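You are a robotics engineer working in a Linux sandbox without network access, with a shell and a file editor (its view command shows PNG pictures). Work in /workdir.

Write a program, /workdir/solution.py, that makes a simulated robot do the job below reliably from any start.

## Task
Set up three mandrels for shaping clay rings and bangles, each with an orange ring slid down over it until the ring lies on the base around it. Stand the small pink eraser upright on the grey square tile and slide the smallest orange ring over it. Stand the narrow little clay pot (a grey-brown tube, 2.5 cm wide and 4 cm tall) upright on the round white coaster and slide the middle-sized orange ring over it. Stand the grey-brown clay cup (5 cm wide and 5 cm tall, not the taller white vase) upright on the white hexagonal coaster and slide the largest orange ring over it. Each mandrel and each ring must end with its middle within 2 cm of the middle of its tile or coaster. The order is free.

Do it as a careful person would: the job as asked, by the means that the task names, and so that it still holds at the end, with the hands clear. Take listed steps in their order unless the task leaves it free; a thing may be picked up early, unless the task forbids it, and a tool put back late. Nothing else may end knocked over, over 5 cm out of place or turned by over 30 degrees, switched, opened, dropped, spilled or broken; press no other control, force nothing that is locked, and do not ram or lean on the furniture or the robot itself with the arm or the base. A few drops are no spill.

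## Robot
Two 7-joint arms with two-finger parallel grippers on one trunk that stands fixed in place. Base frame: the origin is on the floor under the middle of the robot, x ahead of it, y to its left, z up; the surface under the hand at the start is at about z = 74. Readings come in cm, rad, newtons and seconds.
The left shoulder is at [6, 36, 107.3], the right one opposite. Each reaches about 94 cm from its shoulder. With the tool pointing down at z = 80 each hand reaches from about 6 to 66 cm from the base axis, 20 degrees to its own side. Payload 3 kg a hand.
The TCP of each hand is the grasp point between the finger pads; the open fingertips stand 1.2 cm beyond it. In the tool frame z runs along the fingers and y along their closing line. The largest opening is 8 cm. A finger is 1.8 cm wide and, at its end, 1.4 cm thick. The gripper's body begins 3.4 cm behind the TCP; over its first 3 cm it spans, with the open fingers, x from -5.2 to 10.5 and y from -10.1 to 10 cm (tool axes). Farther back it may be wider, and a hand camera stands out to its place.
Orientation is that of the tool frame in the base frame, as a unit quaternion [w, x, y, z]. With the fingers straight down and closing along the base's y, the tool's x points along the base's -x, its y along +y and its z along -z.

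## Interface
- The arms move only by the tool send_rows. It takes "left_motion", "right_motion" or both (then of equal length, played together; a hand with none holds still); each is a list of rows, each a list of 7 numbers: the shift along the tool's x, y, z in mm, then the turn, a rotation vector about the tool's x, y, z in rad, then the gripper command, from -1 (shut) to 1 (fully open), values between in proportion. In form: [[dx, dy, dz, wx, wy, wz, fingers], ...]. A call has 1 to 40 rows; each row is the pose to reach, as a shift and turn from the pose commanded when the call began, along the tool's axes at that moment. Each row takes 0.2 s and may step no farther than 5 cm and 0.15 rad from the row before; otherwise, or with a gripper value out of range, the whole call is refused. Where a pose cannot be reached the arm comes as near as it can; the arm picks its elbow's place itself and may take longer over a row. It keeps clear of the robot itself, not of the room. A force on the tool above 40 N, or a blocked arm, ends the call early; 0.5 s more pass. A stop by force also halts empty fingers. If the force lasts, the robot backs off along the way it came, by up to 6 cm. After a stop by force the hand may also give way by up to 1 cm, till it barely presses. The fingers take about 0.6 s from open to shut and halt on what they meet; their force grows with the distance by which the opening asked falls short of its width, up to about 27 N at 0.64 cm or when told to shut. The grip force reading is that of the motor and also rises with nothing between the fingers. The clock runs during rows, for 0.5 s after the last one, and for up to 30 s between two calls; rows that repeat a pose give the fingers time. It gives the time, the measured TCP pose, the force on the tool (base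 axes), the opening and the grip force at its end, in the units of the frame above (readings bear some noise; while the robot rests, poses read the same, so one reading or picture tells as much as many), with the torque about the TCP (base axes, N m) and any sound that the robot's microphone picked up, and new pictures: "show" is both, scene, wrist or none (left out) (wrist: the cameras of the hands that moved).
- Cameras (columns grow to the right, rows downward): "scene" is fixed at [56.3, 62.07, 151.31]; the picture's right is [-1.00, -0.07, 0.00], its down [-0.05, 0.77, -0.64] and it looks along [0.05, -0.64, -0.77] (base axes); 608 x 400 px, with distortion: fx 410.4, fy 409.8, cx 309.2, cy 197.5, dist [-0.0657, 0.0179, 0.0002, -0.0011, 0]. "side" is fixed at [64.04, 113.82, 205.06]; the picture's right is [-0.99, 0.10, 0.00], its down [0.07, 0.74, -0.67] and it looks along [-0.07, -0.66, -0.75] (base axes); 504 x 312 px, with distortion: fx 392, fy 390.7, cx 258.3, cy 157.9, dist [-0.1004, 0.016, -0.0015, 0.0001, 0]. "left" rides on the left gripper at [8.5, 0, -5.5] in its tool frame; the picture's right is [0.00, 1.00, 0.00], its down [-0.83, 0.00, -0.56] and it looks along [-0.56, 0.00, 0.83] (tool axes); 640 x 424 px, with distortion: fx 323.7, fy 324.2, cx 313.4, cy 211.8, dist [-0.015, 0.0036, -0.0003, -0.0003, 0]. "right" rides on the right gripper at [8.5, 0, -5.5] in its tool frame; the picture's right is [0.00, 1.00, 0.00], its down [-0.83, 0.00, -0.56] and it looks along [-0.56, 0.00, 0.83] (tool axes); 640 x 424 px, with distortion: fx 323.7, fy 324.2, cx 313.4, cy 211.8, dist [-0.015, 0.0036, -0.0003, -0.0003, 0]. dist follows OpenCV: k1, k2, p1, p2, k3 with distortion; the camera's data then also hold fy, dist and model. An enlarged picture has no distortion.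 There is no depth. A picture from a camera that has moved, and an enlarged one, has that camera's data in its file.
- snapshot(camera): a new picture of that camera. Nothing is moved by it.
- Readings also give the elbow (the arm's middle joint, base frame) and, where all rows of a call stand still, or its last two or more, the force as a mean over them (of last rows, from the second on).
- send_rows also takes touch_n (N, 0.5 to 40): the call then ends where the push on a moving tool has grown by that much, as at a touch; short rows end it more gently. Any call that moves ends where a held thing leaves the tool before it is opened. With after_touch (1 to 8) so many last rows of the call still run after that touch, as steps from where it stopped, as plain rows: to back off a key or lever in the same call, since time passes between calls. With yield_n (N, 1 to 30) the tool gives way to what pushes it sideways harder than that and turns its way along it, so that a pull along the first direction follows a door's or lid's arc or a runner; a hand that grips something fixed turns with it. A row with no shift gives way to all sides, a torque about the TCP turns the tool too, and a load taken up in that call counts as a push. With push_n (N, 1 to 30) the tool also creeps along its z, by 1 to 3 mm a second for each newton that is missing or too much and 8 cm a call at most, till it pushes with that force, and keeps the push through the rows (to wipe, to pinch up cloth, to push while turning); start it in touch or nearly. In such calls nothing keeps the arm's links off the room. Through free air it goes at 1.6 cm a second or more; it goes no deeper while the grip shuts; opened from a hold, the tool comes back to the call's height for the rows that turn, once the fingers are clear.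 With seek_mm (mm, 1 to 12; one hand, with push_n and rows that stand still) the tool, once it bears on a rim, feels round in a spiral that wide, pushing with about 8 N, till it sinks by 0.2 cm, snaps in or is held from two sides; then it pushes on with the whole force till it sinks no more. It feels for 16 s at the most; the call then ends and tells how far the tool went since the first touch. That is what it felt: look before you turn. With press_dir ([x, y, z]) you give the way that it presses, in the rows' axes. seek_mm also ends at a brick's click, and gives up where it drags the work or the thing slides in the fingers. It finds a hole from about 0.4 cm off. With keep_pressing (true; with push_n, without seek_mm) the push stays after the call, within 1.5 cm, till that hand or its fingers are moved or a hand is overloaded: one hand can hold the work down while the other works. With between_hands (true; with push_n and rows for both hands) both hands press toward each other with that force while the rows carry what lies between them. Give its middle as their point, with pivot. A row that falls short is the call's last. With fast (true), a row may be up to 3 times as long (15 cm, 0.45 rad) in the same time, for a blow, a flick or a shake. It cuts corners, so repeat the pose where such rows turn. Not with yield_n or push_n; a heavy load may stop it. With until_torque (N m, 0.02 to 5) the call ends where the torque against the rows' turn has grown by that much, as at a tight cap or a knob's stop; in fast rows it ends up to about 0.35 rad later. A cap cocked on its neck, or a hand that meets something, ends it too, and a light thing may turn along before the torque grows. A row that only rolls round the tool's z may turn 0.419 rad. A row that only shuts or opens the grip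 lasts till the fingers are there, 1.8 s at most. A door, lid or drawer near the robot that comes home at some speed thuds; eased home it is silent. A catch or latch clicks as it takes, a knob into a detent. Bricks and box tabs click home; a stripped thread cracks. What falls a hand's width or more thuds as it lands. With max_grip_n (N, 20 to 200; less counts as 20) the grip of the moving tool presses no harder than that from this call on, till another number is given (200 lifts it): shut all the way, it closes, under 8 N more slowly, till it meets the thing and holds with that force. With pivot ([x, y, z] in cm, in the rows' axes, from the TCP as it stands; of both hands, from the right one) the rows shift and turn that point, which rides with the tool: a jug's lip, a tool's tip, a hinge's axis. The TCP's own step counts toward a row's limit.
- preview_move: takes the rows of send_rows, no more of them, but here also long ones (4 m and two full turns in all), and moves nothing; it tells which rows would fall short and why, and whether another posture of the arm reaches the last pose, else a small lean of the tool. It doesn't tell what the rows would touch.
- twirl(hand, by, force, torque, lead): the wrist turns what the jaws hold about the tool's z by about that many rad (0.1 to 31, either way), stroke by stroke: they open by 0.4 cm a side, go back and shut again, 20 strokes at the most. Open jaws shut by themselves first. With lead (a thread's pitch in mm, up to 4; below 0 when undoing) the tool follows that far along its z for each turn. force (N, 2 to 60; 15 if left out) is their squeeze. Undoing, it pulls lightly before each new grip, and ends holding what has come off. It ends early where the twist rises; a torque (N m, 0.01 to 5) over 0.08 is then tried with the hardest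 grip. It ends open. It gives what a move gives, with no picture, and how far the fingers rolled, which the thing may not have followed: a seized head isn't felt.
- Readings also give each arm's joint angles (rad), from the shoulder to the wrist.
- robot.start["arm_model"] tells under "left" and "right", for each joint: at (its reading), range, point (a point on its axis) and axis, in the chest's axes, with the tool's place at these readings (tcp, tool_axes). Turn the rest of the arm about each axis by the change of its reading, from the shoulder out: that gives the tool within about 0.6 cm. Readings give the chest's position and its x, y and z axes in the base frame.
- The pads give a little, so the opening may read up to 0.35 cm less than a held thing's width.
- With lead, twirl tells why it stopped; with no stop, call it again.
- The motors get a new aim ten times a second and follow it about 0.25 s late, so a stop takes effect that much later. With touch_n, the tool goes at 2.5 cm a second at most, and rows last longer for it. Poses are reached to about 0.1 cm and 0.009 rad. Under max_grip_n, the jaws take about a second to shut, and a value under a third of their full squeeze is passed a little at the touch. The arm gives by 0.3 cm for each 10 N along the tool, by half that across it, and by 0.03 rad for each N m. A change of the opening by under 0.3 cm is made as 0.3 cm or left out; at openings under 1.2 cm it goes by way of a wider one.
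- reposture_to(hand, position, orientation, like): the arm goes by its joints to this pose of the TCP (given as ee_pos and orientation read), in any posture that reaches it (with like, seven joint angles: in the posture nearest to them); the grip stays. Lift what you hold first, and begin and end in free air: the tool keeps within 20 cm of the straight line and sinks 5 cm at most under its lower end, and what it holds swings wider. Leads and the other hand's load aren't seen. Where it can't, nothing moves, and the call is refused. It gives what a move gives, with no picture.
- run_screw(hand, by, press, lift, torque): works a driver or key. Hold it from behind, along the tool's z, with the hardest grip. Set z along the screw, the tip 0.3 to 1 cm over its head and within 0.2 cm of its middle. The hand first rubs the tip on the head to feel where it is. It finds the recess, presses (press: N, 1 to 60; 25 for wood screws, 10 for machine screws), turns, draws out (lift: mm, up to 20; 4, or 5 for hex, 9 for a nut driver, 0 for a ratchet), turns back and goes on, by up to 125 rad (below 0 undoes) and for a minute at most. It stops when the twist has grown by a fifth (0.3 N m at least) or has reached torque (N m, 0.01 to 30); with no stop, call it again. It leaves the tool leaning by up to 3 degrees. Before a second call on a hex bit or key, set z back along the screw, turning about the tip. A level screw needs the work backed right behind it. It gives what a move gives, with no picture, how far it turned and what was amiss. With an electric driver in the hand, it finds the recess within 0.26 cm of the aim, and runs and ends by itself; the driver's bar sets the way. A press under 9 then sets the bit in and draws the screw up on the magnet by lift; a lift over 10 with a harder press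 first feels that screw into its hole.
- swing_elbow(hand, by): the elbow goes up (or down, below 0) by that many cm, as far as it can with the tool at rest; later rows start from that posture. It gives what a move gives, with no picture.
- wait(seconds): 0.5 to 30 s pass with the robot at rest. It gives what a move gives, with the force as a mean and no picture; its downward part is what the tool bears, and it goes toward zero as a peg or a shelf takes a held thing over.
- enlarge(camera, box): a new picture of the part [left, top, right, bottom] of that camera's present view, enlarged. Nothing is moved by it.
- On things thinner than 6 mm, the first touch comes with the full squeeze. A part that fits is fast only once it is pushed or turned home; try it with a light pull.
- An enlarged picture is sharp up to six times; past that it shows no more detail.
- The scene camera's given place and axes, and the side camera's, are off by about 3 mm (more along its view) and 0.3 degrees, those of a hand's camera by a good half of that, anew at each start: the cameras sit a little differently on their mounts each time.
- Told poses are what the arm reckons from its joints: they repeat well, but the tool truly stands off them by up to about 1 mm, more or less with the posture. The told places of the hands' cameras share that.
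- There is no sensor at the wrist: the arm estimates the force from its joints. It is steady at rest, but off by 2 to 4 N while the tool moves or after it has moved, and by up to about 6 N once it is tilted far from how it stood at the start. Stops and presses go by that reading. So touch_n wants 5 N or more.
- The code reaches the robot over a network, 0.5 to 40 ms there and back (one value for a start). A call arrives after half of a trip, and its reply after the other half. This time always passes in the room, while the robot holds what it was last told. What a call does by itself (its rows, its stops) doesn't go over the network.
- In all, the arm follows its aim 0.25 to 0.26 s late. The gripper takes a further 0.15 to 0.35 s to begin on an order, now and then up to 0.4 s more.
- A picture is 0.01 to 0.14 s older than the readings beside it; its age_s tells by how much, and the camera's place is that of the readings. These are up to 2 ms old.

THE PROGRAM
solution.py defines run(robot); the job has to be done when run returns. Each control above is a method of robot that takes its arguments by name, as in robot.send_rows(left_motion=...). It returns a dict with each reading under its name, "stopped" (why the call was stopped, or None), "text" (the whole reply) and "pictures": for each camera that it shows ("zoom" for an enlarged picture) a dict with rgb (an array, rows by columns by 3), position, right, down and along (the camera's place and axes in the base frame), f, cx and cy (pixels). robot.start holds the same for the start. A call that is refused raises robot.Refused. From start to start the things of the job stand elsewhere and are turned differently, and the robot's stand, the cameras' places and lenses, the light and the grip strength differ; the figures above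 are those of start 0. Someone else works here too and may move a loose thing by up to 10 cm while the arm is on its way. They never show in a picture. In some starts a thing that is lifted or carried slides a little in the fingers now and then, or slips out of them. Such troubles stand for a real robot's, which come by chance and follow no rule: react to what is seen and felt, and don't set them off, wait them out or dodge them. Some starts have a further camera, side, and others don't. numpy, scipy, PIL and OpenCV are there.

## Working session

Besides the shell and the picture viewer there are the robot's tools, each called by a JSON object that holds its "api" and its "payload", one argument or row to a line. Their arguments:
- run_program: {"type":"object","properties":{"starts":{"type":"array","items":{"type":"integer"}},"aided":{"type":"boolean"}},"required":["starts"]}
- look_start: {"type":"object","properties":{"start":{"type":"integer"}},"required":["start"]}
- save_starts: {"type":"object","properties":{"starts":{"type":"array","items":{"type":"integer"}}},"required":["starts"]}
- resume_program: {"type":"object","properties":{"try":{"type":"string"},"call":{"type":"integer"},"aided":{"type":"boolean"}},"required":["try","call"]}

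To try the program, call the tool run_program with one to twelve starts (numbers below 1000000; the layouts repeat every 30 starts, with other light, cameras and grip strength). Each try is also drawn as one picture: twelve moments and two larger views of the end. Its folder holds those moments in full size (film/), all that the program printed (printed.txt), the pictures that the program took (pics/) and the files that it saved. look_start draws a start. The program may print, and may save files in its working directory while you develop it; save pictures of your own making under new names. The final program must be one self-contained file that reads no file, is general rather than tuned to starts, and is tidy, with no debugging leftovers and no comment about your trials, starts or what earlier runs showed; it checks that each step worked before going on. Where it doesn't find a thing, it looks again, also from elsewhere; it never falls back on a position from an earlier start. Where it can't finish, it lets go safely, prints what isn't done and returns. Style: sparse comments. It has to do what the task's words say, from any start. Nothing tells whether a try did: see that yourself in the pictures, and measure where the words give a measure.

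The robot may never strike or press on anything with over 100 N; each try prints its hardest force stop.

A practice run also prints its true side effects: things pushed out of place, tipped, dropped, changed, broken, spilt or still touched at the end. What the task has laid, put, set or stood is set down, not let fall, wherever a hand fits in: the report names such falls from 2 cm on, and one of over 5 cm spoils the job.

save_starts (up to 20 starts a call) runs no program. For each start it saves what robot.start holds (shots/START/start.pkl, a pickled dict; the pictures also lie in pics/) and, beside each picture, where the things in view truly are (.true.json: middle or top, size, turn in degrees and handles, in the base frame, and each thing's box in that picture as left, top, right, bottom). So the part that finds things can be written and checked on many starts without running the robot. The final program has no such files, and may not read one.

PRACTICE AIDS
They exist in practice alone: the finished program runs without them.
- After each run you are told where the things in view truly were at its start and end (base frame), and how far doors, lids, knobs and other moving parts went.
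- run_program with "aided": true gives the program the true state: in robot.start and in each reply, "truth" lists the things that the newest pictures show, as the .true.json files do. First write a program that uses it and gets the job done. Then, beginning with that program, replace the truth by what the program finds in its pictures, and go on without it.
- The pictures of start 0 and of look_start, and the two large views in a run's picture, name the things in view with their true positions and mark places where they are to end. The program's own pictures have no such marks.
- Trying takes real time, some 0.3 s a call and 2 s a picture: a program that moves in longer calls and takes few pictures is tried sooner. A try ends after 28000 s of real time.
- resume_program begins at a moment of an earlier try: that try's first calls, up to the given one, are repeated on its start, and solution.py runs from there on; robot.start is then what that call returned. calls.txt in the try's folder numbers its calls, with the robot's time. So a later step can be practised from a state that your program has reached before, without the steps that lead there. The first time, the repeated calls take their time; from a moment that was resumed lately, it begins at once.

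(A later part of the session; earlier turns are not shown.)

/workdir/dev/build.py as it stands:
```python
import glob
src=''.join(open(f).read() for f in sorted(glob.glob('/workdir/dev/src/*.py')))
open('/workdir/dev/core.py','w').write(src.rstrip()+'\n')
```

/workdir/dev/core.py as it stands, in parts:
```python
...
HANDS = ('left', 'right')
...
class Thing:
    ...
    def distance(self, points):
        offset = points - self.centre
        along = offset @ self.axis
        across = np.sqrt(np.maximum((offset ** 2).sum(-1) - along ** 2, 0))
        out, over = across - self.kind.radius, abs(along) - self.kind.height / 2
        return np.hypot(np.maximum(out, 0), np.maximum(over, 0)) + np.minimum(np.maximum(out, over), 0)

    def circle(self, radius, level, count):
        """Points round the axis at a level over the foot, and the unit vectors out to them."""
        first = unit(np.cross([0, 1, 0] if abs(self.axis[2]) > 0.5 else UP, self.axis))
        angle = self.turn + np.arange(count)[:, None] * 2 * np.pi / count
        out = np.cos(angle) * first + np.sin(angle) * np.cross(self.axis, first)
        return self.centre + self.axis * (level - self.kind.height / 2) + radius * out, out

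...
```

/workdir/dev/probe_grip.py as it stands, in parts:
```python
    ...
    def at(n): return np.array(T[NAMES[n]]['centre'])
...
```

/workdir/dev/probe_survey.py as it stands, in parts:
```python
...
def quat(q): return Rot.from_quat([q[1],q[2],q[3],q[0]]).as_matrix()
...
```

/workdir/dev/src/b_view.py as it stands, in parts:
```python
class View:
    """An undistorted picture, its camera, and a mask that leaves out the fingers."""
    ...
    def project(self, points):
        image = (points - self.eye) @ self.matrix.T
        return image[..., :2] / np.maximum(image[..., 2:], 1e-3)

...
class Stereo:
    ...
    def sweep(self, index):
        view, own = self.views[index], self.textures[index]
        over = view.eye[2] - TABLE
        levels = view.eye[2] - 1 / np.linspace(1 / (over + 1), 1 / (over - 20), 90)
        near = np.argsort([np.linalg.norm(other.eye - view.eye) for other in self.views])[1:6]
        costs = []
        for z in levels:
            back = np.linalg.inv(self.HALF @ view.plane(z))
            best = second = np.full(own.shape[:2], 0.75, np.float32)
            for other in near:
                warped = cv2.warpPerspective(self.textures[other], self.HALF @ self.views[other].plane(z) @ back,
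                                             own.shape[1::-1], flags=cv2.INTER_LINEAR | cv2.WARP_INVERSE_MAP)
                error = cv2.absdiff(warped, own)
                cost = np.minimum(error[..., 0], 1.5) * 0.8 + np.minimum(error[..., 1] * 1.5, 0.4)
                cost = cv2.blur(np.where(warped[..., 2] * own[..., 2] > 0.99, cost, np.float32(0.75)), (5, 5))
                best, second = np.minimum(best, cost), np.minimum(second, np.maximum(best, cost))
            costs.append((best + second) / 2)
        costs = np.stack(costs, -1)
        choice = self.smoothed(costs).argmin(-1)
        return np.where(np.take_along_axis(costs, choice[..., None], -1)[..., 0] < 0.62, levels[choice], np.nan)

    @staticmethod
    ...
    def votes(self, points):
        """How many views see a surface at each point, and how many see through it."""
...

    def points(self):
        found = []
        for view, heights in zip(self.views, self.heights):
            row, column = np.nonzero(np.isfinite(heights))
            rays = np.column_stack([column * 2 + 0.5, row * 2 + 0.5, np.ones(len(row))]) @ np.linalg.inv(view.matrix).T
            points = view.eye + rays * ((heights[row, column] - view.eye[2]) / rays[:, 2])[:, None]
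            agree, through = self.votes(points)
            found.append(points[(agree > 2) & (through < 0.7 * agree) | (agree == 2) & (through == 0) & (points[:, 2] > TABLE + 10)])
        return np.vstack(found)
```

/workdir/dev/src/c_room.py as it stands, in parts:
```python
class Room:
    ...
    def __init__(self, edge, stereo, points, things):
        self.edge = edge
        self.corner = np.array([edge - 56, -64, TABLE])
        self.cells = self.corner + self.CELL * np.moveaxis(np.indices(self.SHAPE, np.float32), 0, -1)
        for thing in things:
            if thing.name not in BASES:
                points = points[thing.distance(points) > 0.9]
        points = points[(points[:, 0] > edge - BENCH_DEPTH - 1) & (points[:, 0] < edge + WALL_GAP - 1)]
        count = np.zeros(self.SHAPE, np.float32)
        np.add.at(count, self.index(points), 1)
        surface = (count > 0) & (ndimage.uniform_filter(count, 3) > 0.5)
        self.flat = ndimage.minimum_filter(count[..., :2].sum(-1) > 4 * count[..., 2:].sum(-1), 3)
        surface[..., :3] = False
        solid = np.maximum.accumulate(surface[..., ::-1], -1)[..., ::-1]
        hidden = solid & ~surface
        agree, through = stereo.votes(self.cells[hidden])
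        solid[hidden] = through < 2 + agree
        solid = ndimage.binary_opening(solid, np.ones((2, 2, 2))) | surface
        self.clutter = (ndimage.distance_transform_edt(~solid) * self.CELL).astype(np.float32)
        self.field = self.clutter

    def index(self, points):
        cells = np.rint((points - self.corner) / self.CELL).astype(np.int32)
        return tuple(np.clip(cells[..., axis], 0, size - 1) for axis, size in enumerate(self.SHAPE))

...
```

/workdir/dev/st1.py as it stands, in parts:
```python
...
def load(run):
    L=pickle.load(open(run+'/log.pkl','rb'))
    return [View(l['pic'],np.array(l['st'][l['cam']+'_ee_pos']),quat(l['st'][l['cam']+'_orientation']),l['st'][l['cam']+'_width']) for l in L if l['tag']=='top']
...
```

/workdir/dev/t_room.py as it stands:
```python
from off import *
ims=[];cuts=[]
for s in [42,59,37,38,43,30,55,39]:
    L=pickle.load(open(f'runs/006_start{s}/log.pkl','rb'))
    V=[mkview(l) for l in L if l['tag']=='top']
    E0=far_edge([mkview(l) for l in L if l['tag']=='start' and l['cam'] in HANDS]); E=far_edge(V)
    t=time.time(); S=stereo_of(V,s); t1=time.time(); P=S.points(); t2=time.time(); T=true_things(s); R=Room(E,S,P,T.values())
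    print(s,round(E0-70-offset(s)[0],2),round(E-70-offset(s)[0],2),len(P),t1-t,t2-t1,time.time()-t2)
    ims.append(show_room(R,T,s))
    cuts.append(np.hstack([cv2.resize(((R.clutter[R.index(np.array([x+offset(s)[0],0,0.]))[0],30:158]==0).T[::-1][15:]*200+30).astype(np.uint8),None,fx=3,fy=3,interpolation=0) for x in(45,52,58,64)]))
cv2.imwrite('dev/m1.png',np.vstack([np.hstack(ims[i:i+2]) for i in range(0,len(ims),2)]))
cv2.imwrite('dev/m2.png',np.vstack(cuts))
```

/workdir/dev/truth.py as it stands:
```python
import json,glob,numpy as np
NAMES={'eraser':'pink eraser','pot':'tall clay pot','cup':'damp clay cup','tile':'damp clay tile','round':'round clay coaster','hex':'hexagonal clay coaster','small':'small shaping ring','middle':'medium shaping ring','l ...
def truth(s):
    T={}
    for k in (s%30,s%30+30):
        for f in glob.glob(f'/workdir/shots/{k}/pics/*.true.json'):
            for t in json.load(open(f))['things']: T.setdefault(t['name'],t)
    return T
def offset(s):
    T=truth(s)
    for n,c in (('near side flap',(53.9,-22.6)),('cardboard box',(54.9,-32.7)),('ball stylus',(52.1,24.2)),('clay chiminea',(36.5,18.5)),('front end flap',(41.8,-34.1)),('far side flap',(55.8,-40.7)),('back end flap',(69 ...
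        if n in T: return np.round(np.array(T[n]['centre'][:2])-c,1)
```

View /workdir/dev/m1.png

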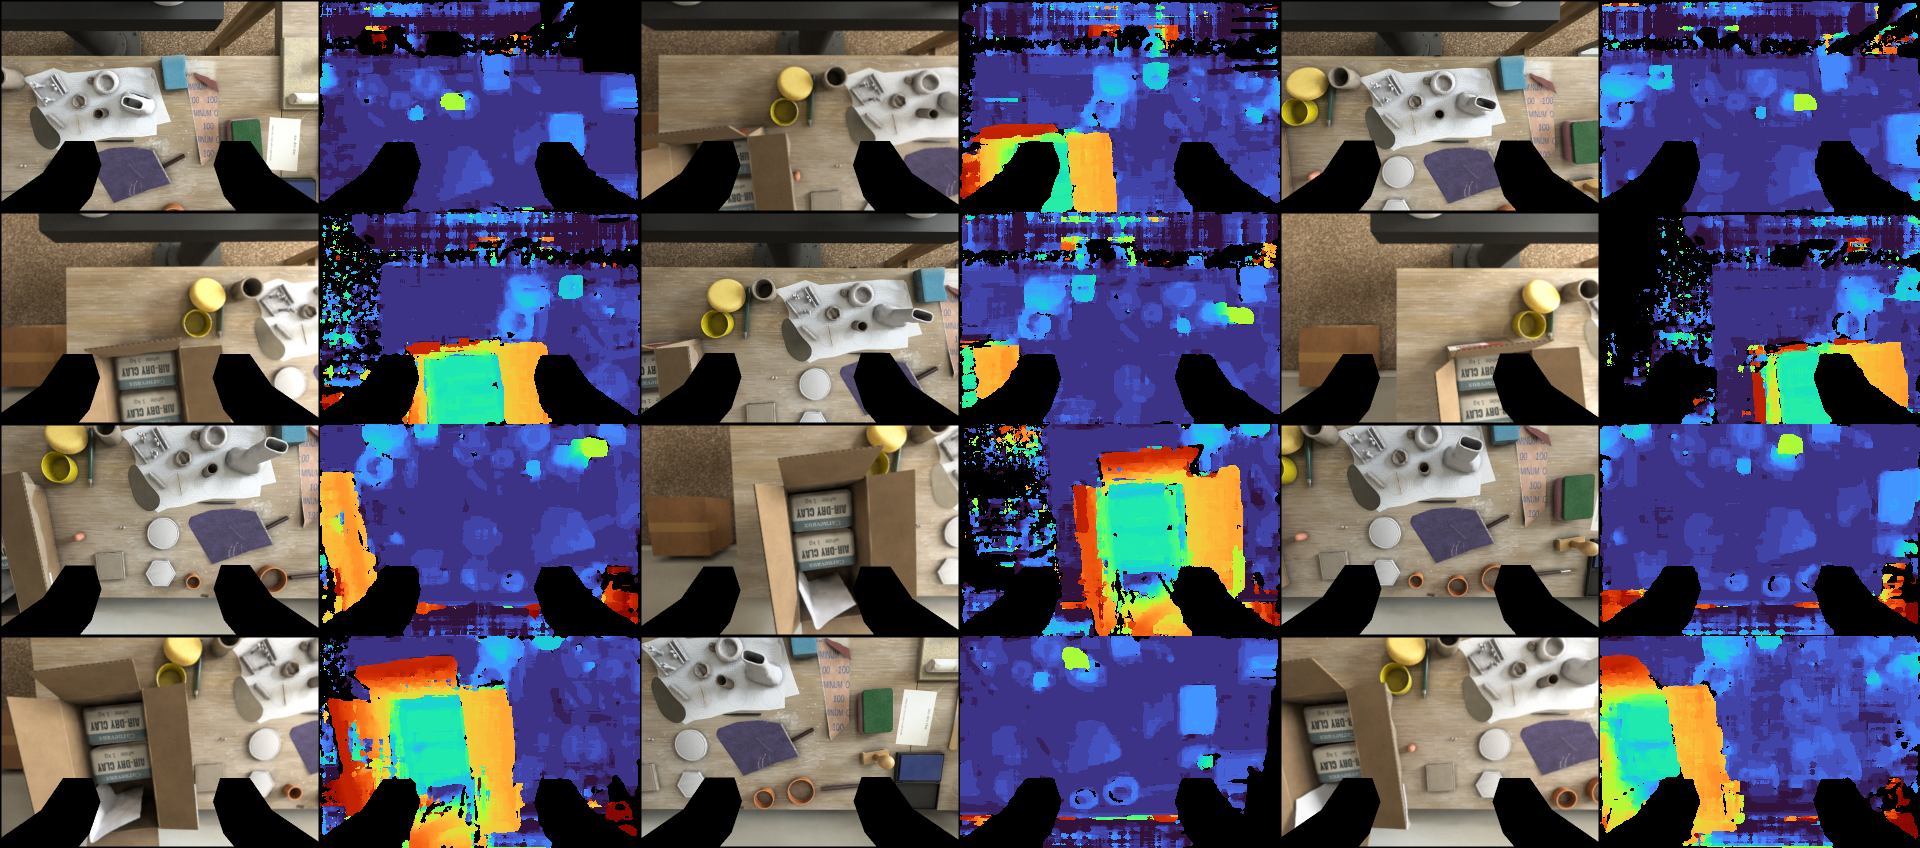

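```bash
cd /workdir; python3 - <<'E'
import re
p='dev/src/b_view.py'; s=open(p).read()
s=s.replace("""        return np.where(np.take_along_axis(costs, choice[..., None], -1)[..., 0] < 0.62, levels[choice], np.nan)
""","""        matched = (np.take_along_axis(costs, choice[..., None], -1)[..., 0] < 0.62) & (own[..., 2] > 0)
        return np.where(matched, levels[choice], np.nan)
""")
open(p,'w').write(s)
E
cat > dev/t_fing.py <<'E'
from off import *
# fingers rectified onto the tool plane x=0.9, per start and averaged
ims=[]
for s in [42,59,37,38,43,30,55,39]:
    L=pickle.load(open(f'runs/006_start{s}/log.pkl','rb'))
    for h in HANDS:
        A=[]
        for l in L:
            if l['tag']=='top' and l['cam']==h:
                v=View(l['pic']); st=l['st']; R=quat(st[h+'_orientation']); p=np.array(st[h+'_ee_pos'])
                Y,Z=np.meshgrid(np.arange(3,7.5,.0125),np.arange(2,-3,-.0125)); out=[]
                for sg in(-1,1):
                    m=v.project(p+np.stack([Y*0+.9,sg*Y,Z],-1)@R.T).astype(np.float32)
                    out.append(cv2.remap(v.rgb,m[...,0],m[...,1],cv2.INTER_CUBIC))
                A.append(np.hstack(out))
        ims.append(np.mean(A,0))
ims=np.array(ims)
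def g(im):
    im=np.clip((im/255)**.6*255,0,255).astype(np.uint8)[...,::-1].copy()
    for k in(0,360):
      for y in np.arange(3,7.5,.5):
        for z in np.arange(2,-3,-.5): cv2.circle(im,(k+int((y-3)*80),int((2-z)*80)),2 if y%1==0 and z%1==0 else 1,(0,255,0) if z else (0,0,255),-1)
    return im
cv2.imwrite('dev/m1.png',np.vstack([np.hstack([g(ims.mean(0)),g(ims[0])]),np.hstack([g(ims[3]),g(ims[6])])]))
E
python3 dev/t_fing.py
```

```text
(no output)
```

View /workdir/dev/m1.png

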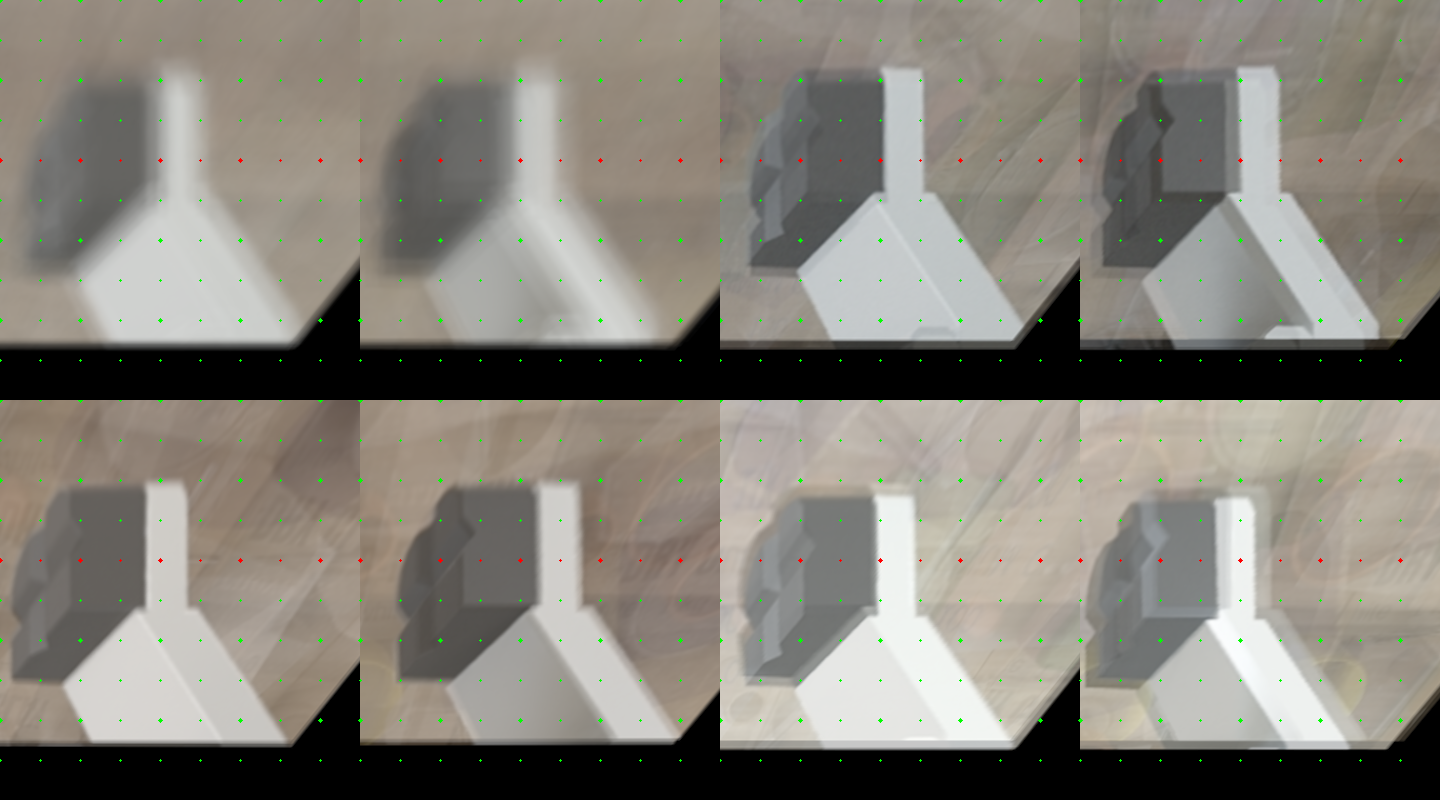

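```bash
cd /workdir; cat > dev/t2.py <<'E'
from off import *
for s,h in [(42,'left'),(38,'left')]:
    L=pickle.load(open(f'runs/006_start{s}/log.pkl','rb'))
    for l in L:
        if l['cam']==h:
            st=l['st']; R=quat(st[h+'_orientation']); p=np.array(st[h+'_ee_pos']); c=l['pic']
            row=c['rgb'][325].mean(-1); g=np.diff(row)
            print(l['tag'],(c['position']-p)@R,np.round(c['along']@R*1000),np.round(c['right']@R*1000),st[h+'_width'],c['age_s'],130+np.argmin(g[130:185]),440+np.argmax(g[440:500]))
E
python3 dev/t2.py
```

```text
start [ 8.56  0.03 -5.45] [-562.    0.  827.] [   2. 1000.    1.] 8.0 0.047 130 490
top [ 8.54  0.07 -5.41] [-563.   -2.  826.] [   0. 1000.    2.] 8.0 0.031 130 490
top [ 8.54  0.04 -5.44] [-562.   -0.  827.] [   1. 1000.    1.] 8.0 0.041 130 490
top [ 8.51  0.02 -5.4 ] [-562.   -0.  827.] [   1. 1000.    1.] 8.0 0.042 130 490
top [ 8.52  0.06 -5.43] [-562.   -0.  827.] [   2. 1000.    2.] 8.0 0.042 130 490
top [ 8.54  0.06 -5.42] [-563.   -1.  826.] [   1. 1000.    1.] 8.0 0.042 130 490
top [ 8.54  0.07 -5.43] [-561.   -0.  828.] [   1. 1000.    1.] 8.0 0.041 130 490
top [ 8.45 -0.04 -5.47] [-563.    0.  826.] [   1. 1000.    0.] 8.0 0.042 130 490
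top [ 8.44 -0.06 -5.51] [-563.    2.  827.] [   1. 1000.   -1.] 8.0 0.042 130 490
top [ 8.44 -0.08 -5.51] [-562.    2.  827.] [   2. 1000.   -1.] 8.0 0.018 130 490
start [ 8.45 -0.04 -5.45] [-565.    0.  825.] [  -1. 1000.   -1.] 8.0 0.022 134 486
top [ 8.43 -0.07 -5.49] [-564.    1.  826.] [   1. 1000.   -1.] 8.0 0.047 134 486
top [ 8.4  -0.06 -5.48] [-564.   -0.  826.] [   0. 1000.    0.] 8.0 0.021 134 486
top [ 8.45 -0.05 -5.5 ] [-563.   -0.  826.] [   0. 1000.    0.] 8.0 0.02 134 486
top [ 8.47 -0.04 -5.48] [-565.   -1.  825.] [  -2. 1000.   -1.] 8.0 0.018 134 487
top [ 8.43 -0.05 -5.49] [-564.   -1.  826.] [  -1. 1000.    0.] 8.0 0.033 134 486
top [ 8.44 -0.07 -5.47] [-564.    1.  826.] [  -1. 1000.   -1.] 8.0 0.031 134 486
top [ 8.53  0.06 -5.45] [-561.   -0.  828.] [   1. 1000.    1.] 8.0 0.022 134 486
top [ 8.51  0.03 -5.44] [-561.   -0.  828.] [  -1. 1000.   -0.] 8.0 0.037 134 486
top [ 8.51  0.08 -5.44] [-561.    1.  828.] [  -0. 1000.   -1.] 8.0 0.035 134 486
```

```bash
cd /workdir; python3 - <<'E'
p='dev/src/b_view.py'; s=open(p).read()
s=s.replace("""        return np.where(matched, levels[choice], np.nan)
""","""        heights = levels[choice]
        bias = np.median(heights[matched & (abs(heights - TABLE) < 0.95)]) - TABLE
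        return np.where(matched, heights - bias * ((view.eye[2] - heights) / over) ** 2, np.nan)
""")
open(p,'w').write(s)
E
rm dev/cache/*; python3 dev/t_room.py >/dev/null; python3 -c "
import cv2,numpy as np
a=cv2.imread('dev/m1.png');b=cv2.imread('dev/m2.png'); cv2.imwrite('dev/m1.png',np.vstack([a,b[:540]]))"
```

```text
(no output)
```

View /workdir/dev/m1.png

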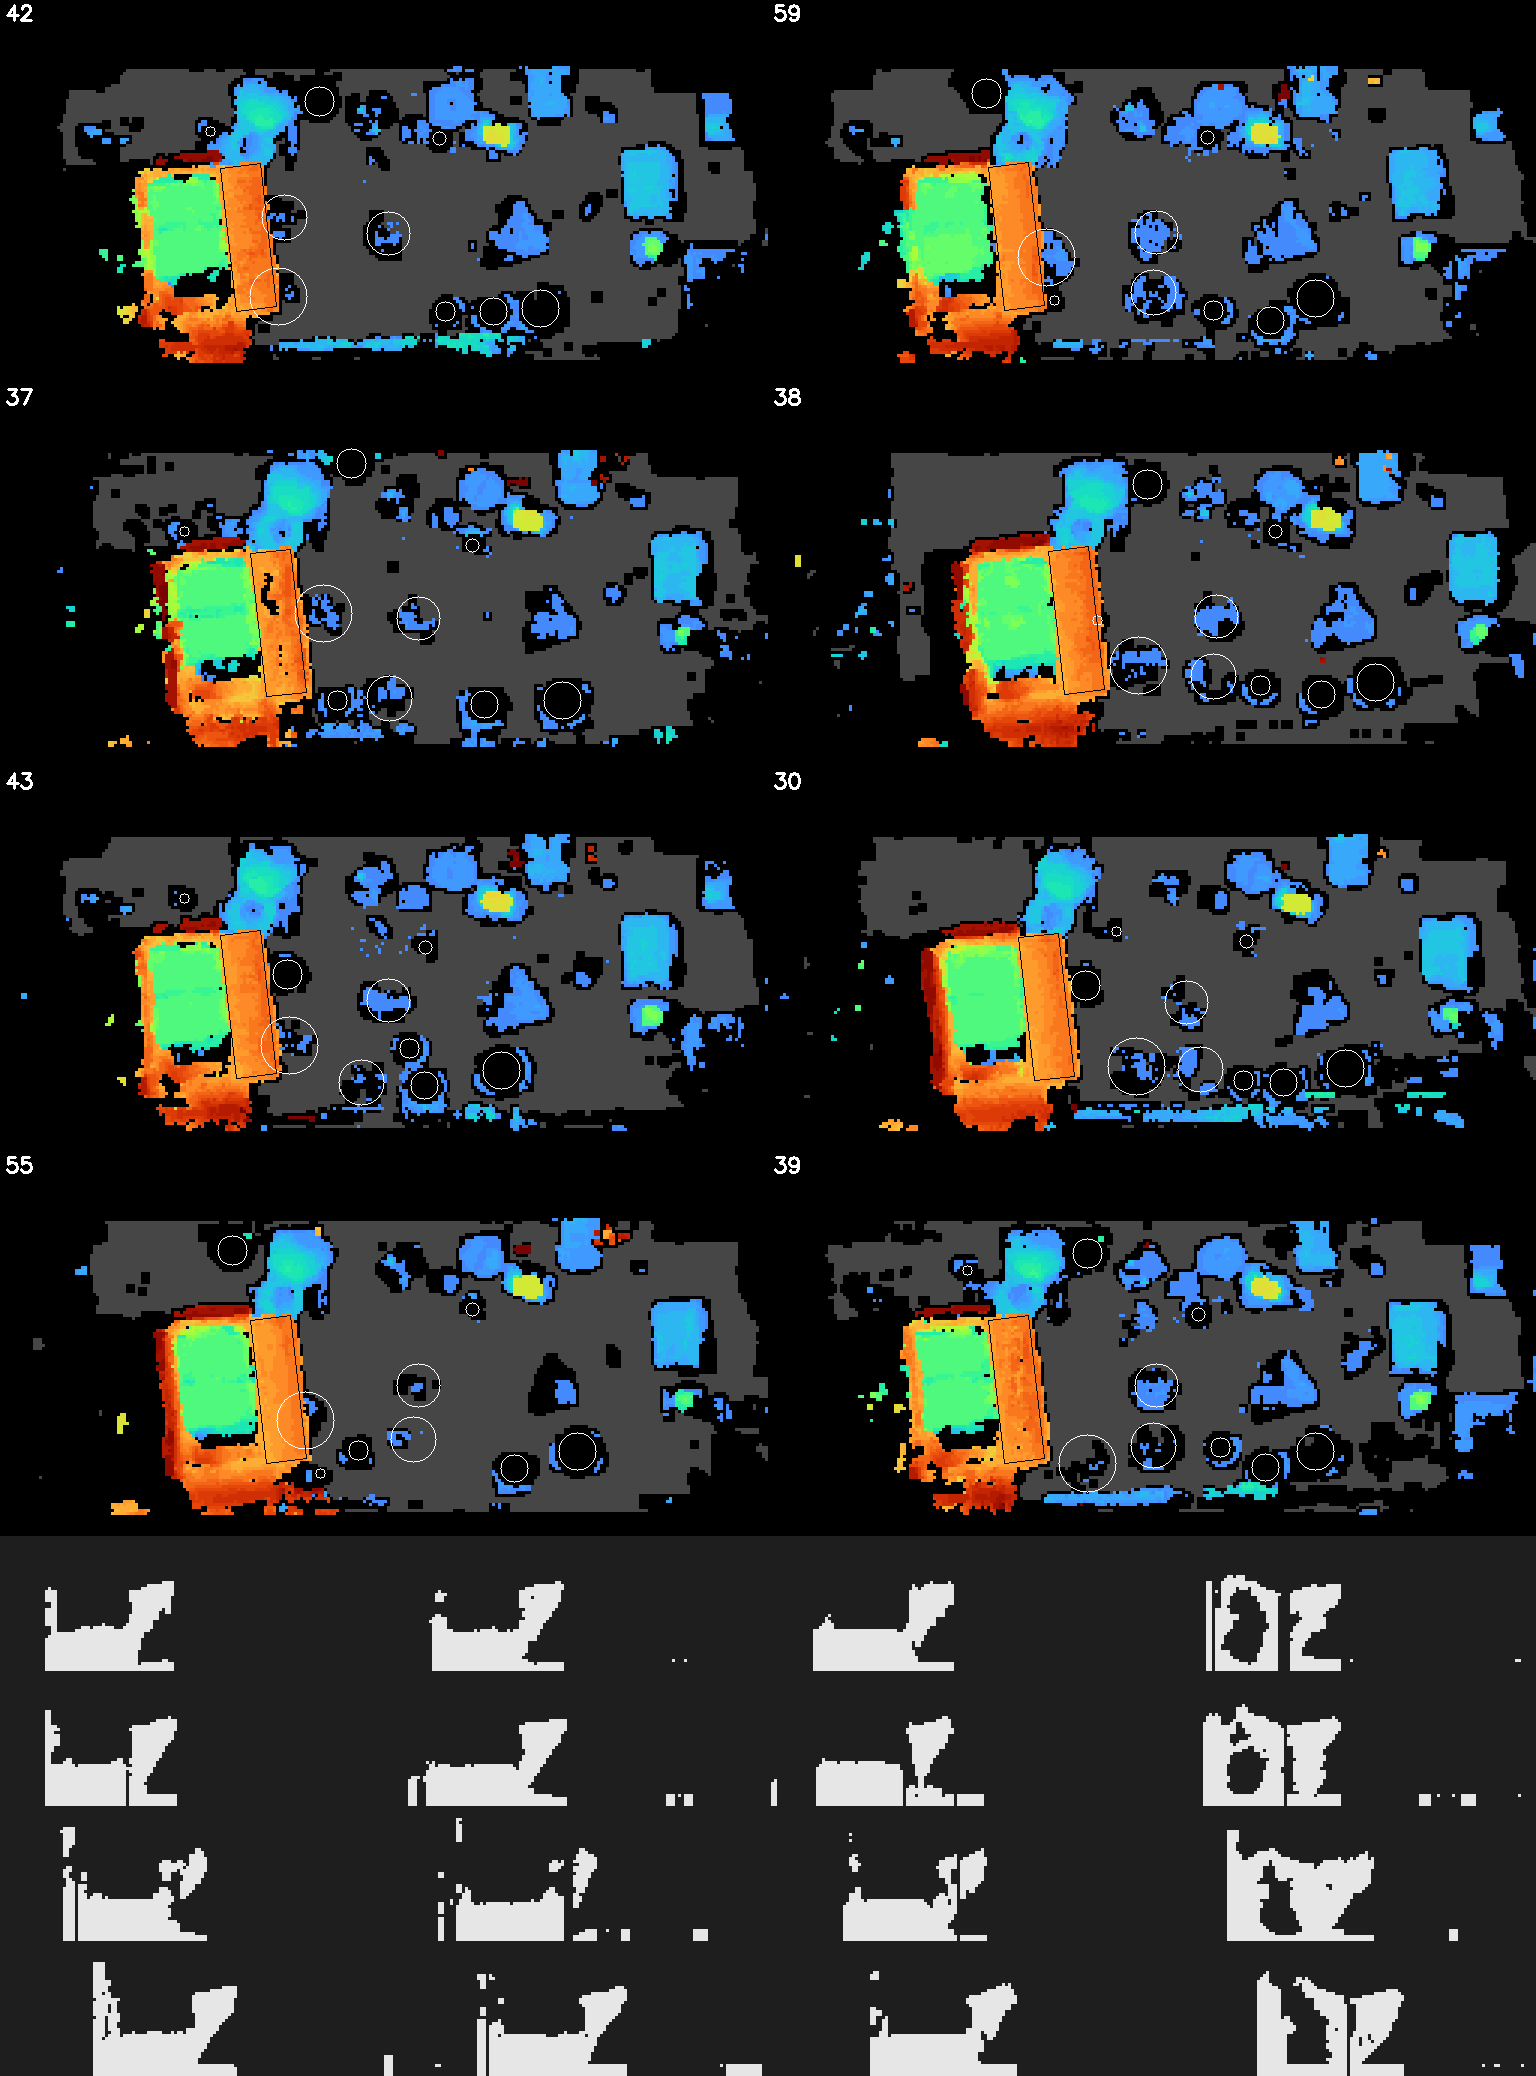

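```bash
cd /workdir; python3 - <<'E'
p='dev/src/c_room.py'; s=open(p).read()
a=s.index("        for thing in things:\n            if thing.name not in BASES"); b=s.index("        self.clutter = ")
s=s[:a]+"""        x, z = points[:, 0] - edge, points[:, 2] - TABLE
        points = points[(x > -BENCH_DEPTH) & (x < np.where(z > 7, WALL_GAP - 1, -1.5))]
        for thing in things:
            points = points[thing.distance(points) > (0.5 if thing.name in BASES else 0.9)]
        count = np.zeros(self.SHAPE, np.float32)
        np.add.at(count, self.index(points), 1)
        density = ndimage.uniform_filter(count, 3)
        # Low clutter is the median height of a column; tall things may overhang what is seen under them.
        above = ndimage.uniform_filter(count[..., 9::-1].cumsum(-1)[..., ::-1], (3, 3, 1))
        low = (above > 0.5 * above[..., :1]) & (above > 3)
        self.flat = low[..., 0] & ~low[..., 1]
        low[..., :2] = low[..., 2:3]
        tall = (count > 0) & (density > 0.5)
        tall[..., :8] = False
        solid = np.maximum.accumulate(tall[..., ::-1], -1)[..., ::-1]
        hidden = solid & ~tall
        agree, through = stereo.votes(self.cells[hidden])
        solid[hidden] = through < 2 + agree
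        solid[..., :4] = solid[..., 4:5]
        solid = ndimage.binary_opening(solid, np.ones((2, 2, 2)))
        solid[..., :10] |= low
        solid |= tall & (density > 1.5)
"""+s[b:]
open(p,'w').write(s)
p='dev/src/b_view.py'; s=open(p).read()
s=s.replace("    def points(self):\n        found = []","    def points(self, front):\n        found = []")
s=s.replace("""            agree, through = self.votes(points)
            found.append(""","""            points = points[view.eye[0] + rays[:, 0] * (TABLE - view.eye[2]) / rays[:, 2] > front]
            agree, through = self.votes(points)
            found.append(""")
open(p,'w').write(s)
E
sed -i 's/S.points()/S.points(E-BENCH_DEPTH)/' dev/t_room.py; python3 dev/t_room.py >/dev/null; python3 -c "
import cv2,numpy as np
a=cv2.imread('dev/m1.png');b=cv2.imread('dev/m2.png'); cv2.imwrite('dev/m1.png',cv2.resize(np.vstack([a,b[:540]]),None,fx=.8,fy=.8,interpolation=cv2.INTER_AREA))"
```

```text
(no output)
```

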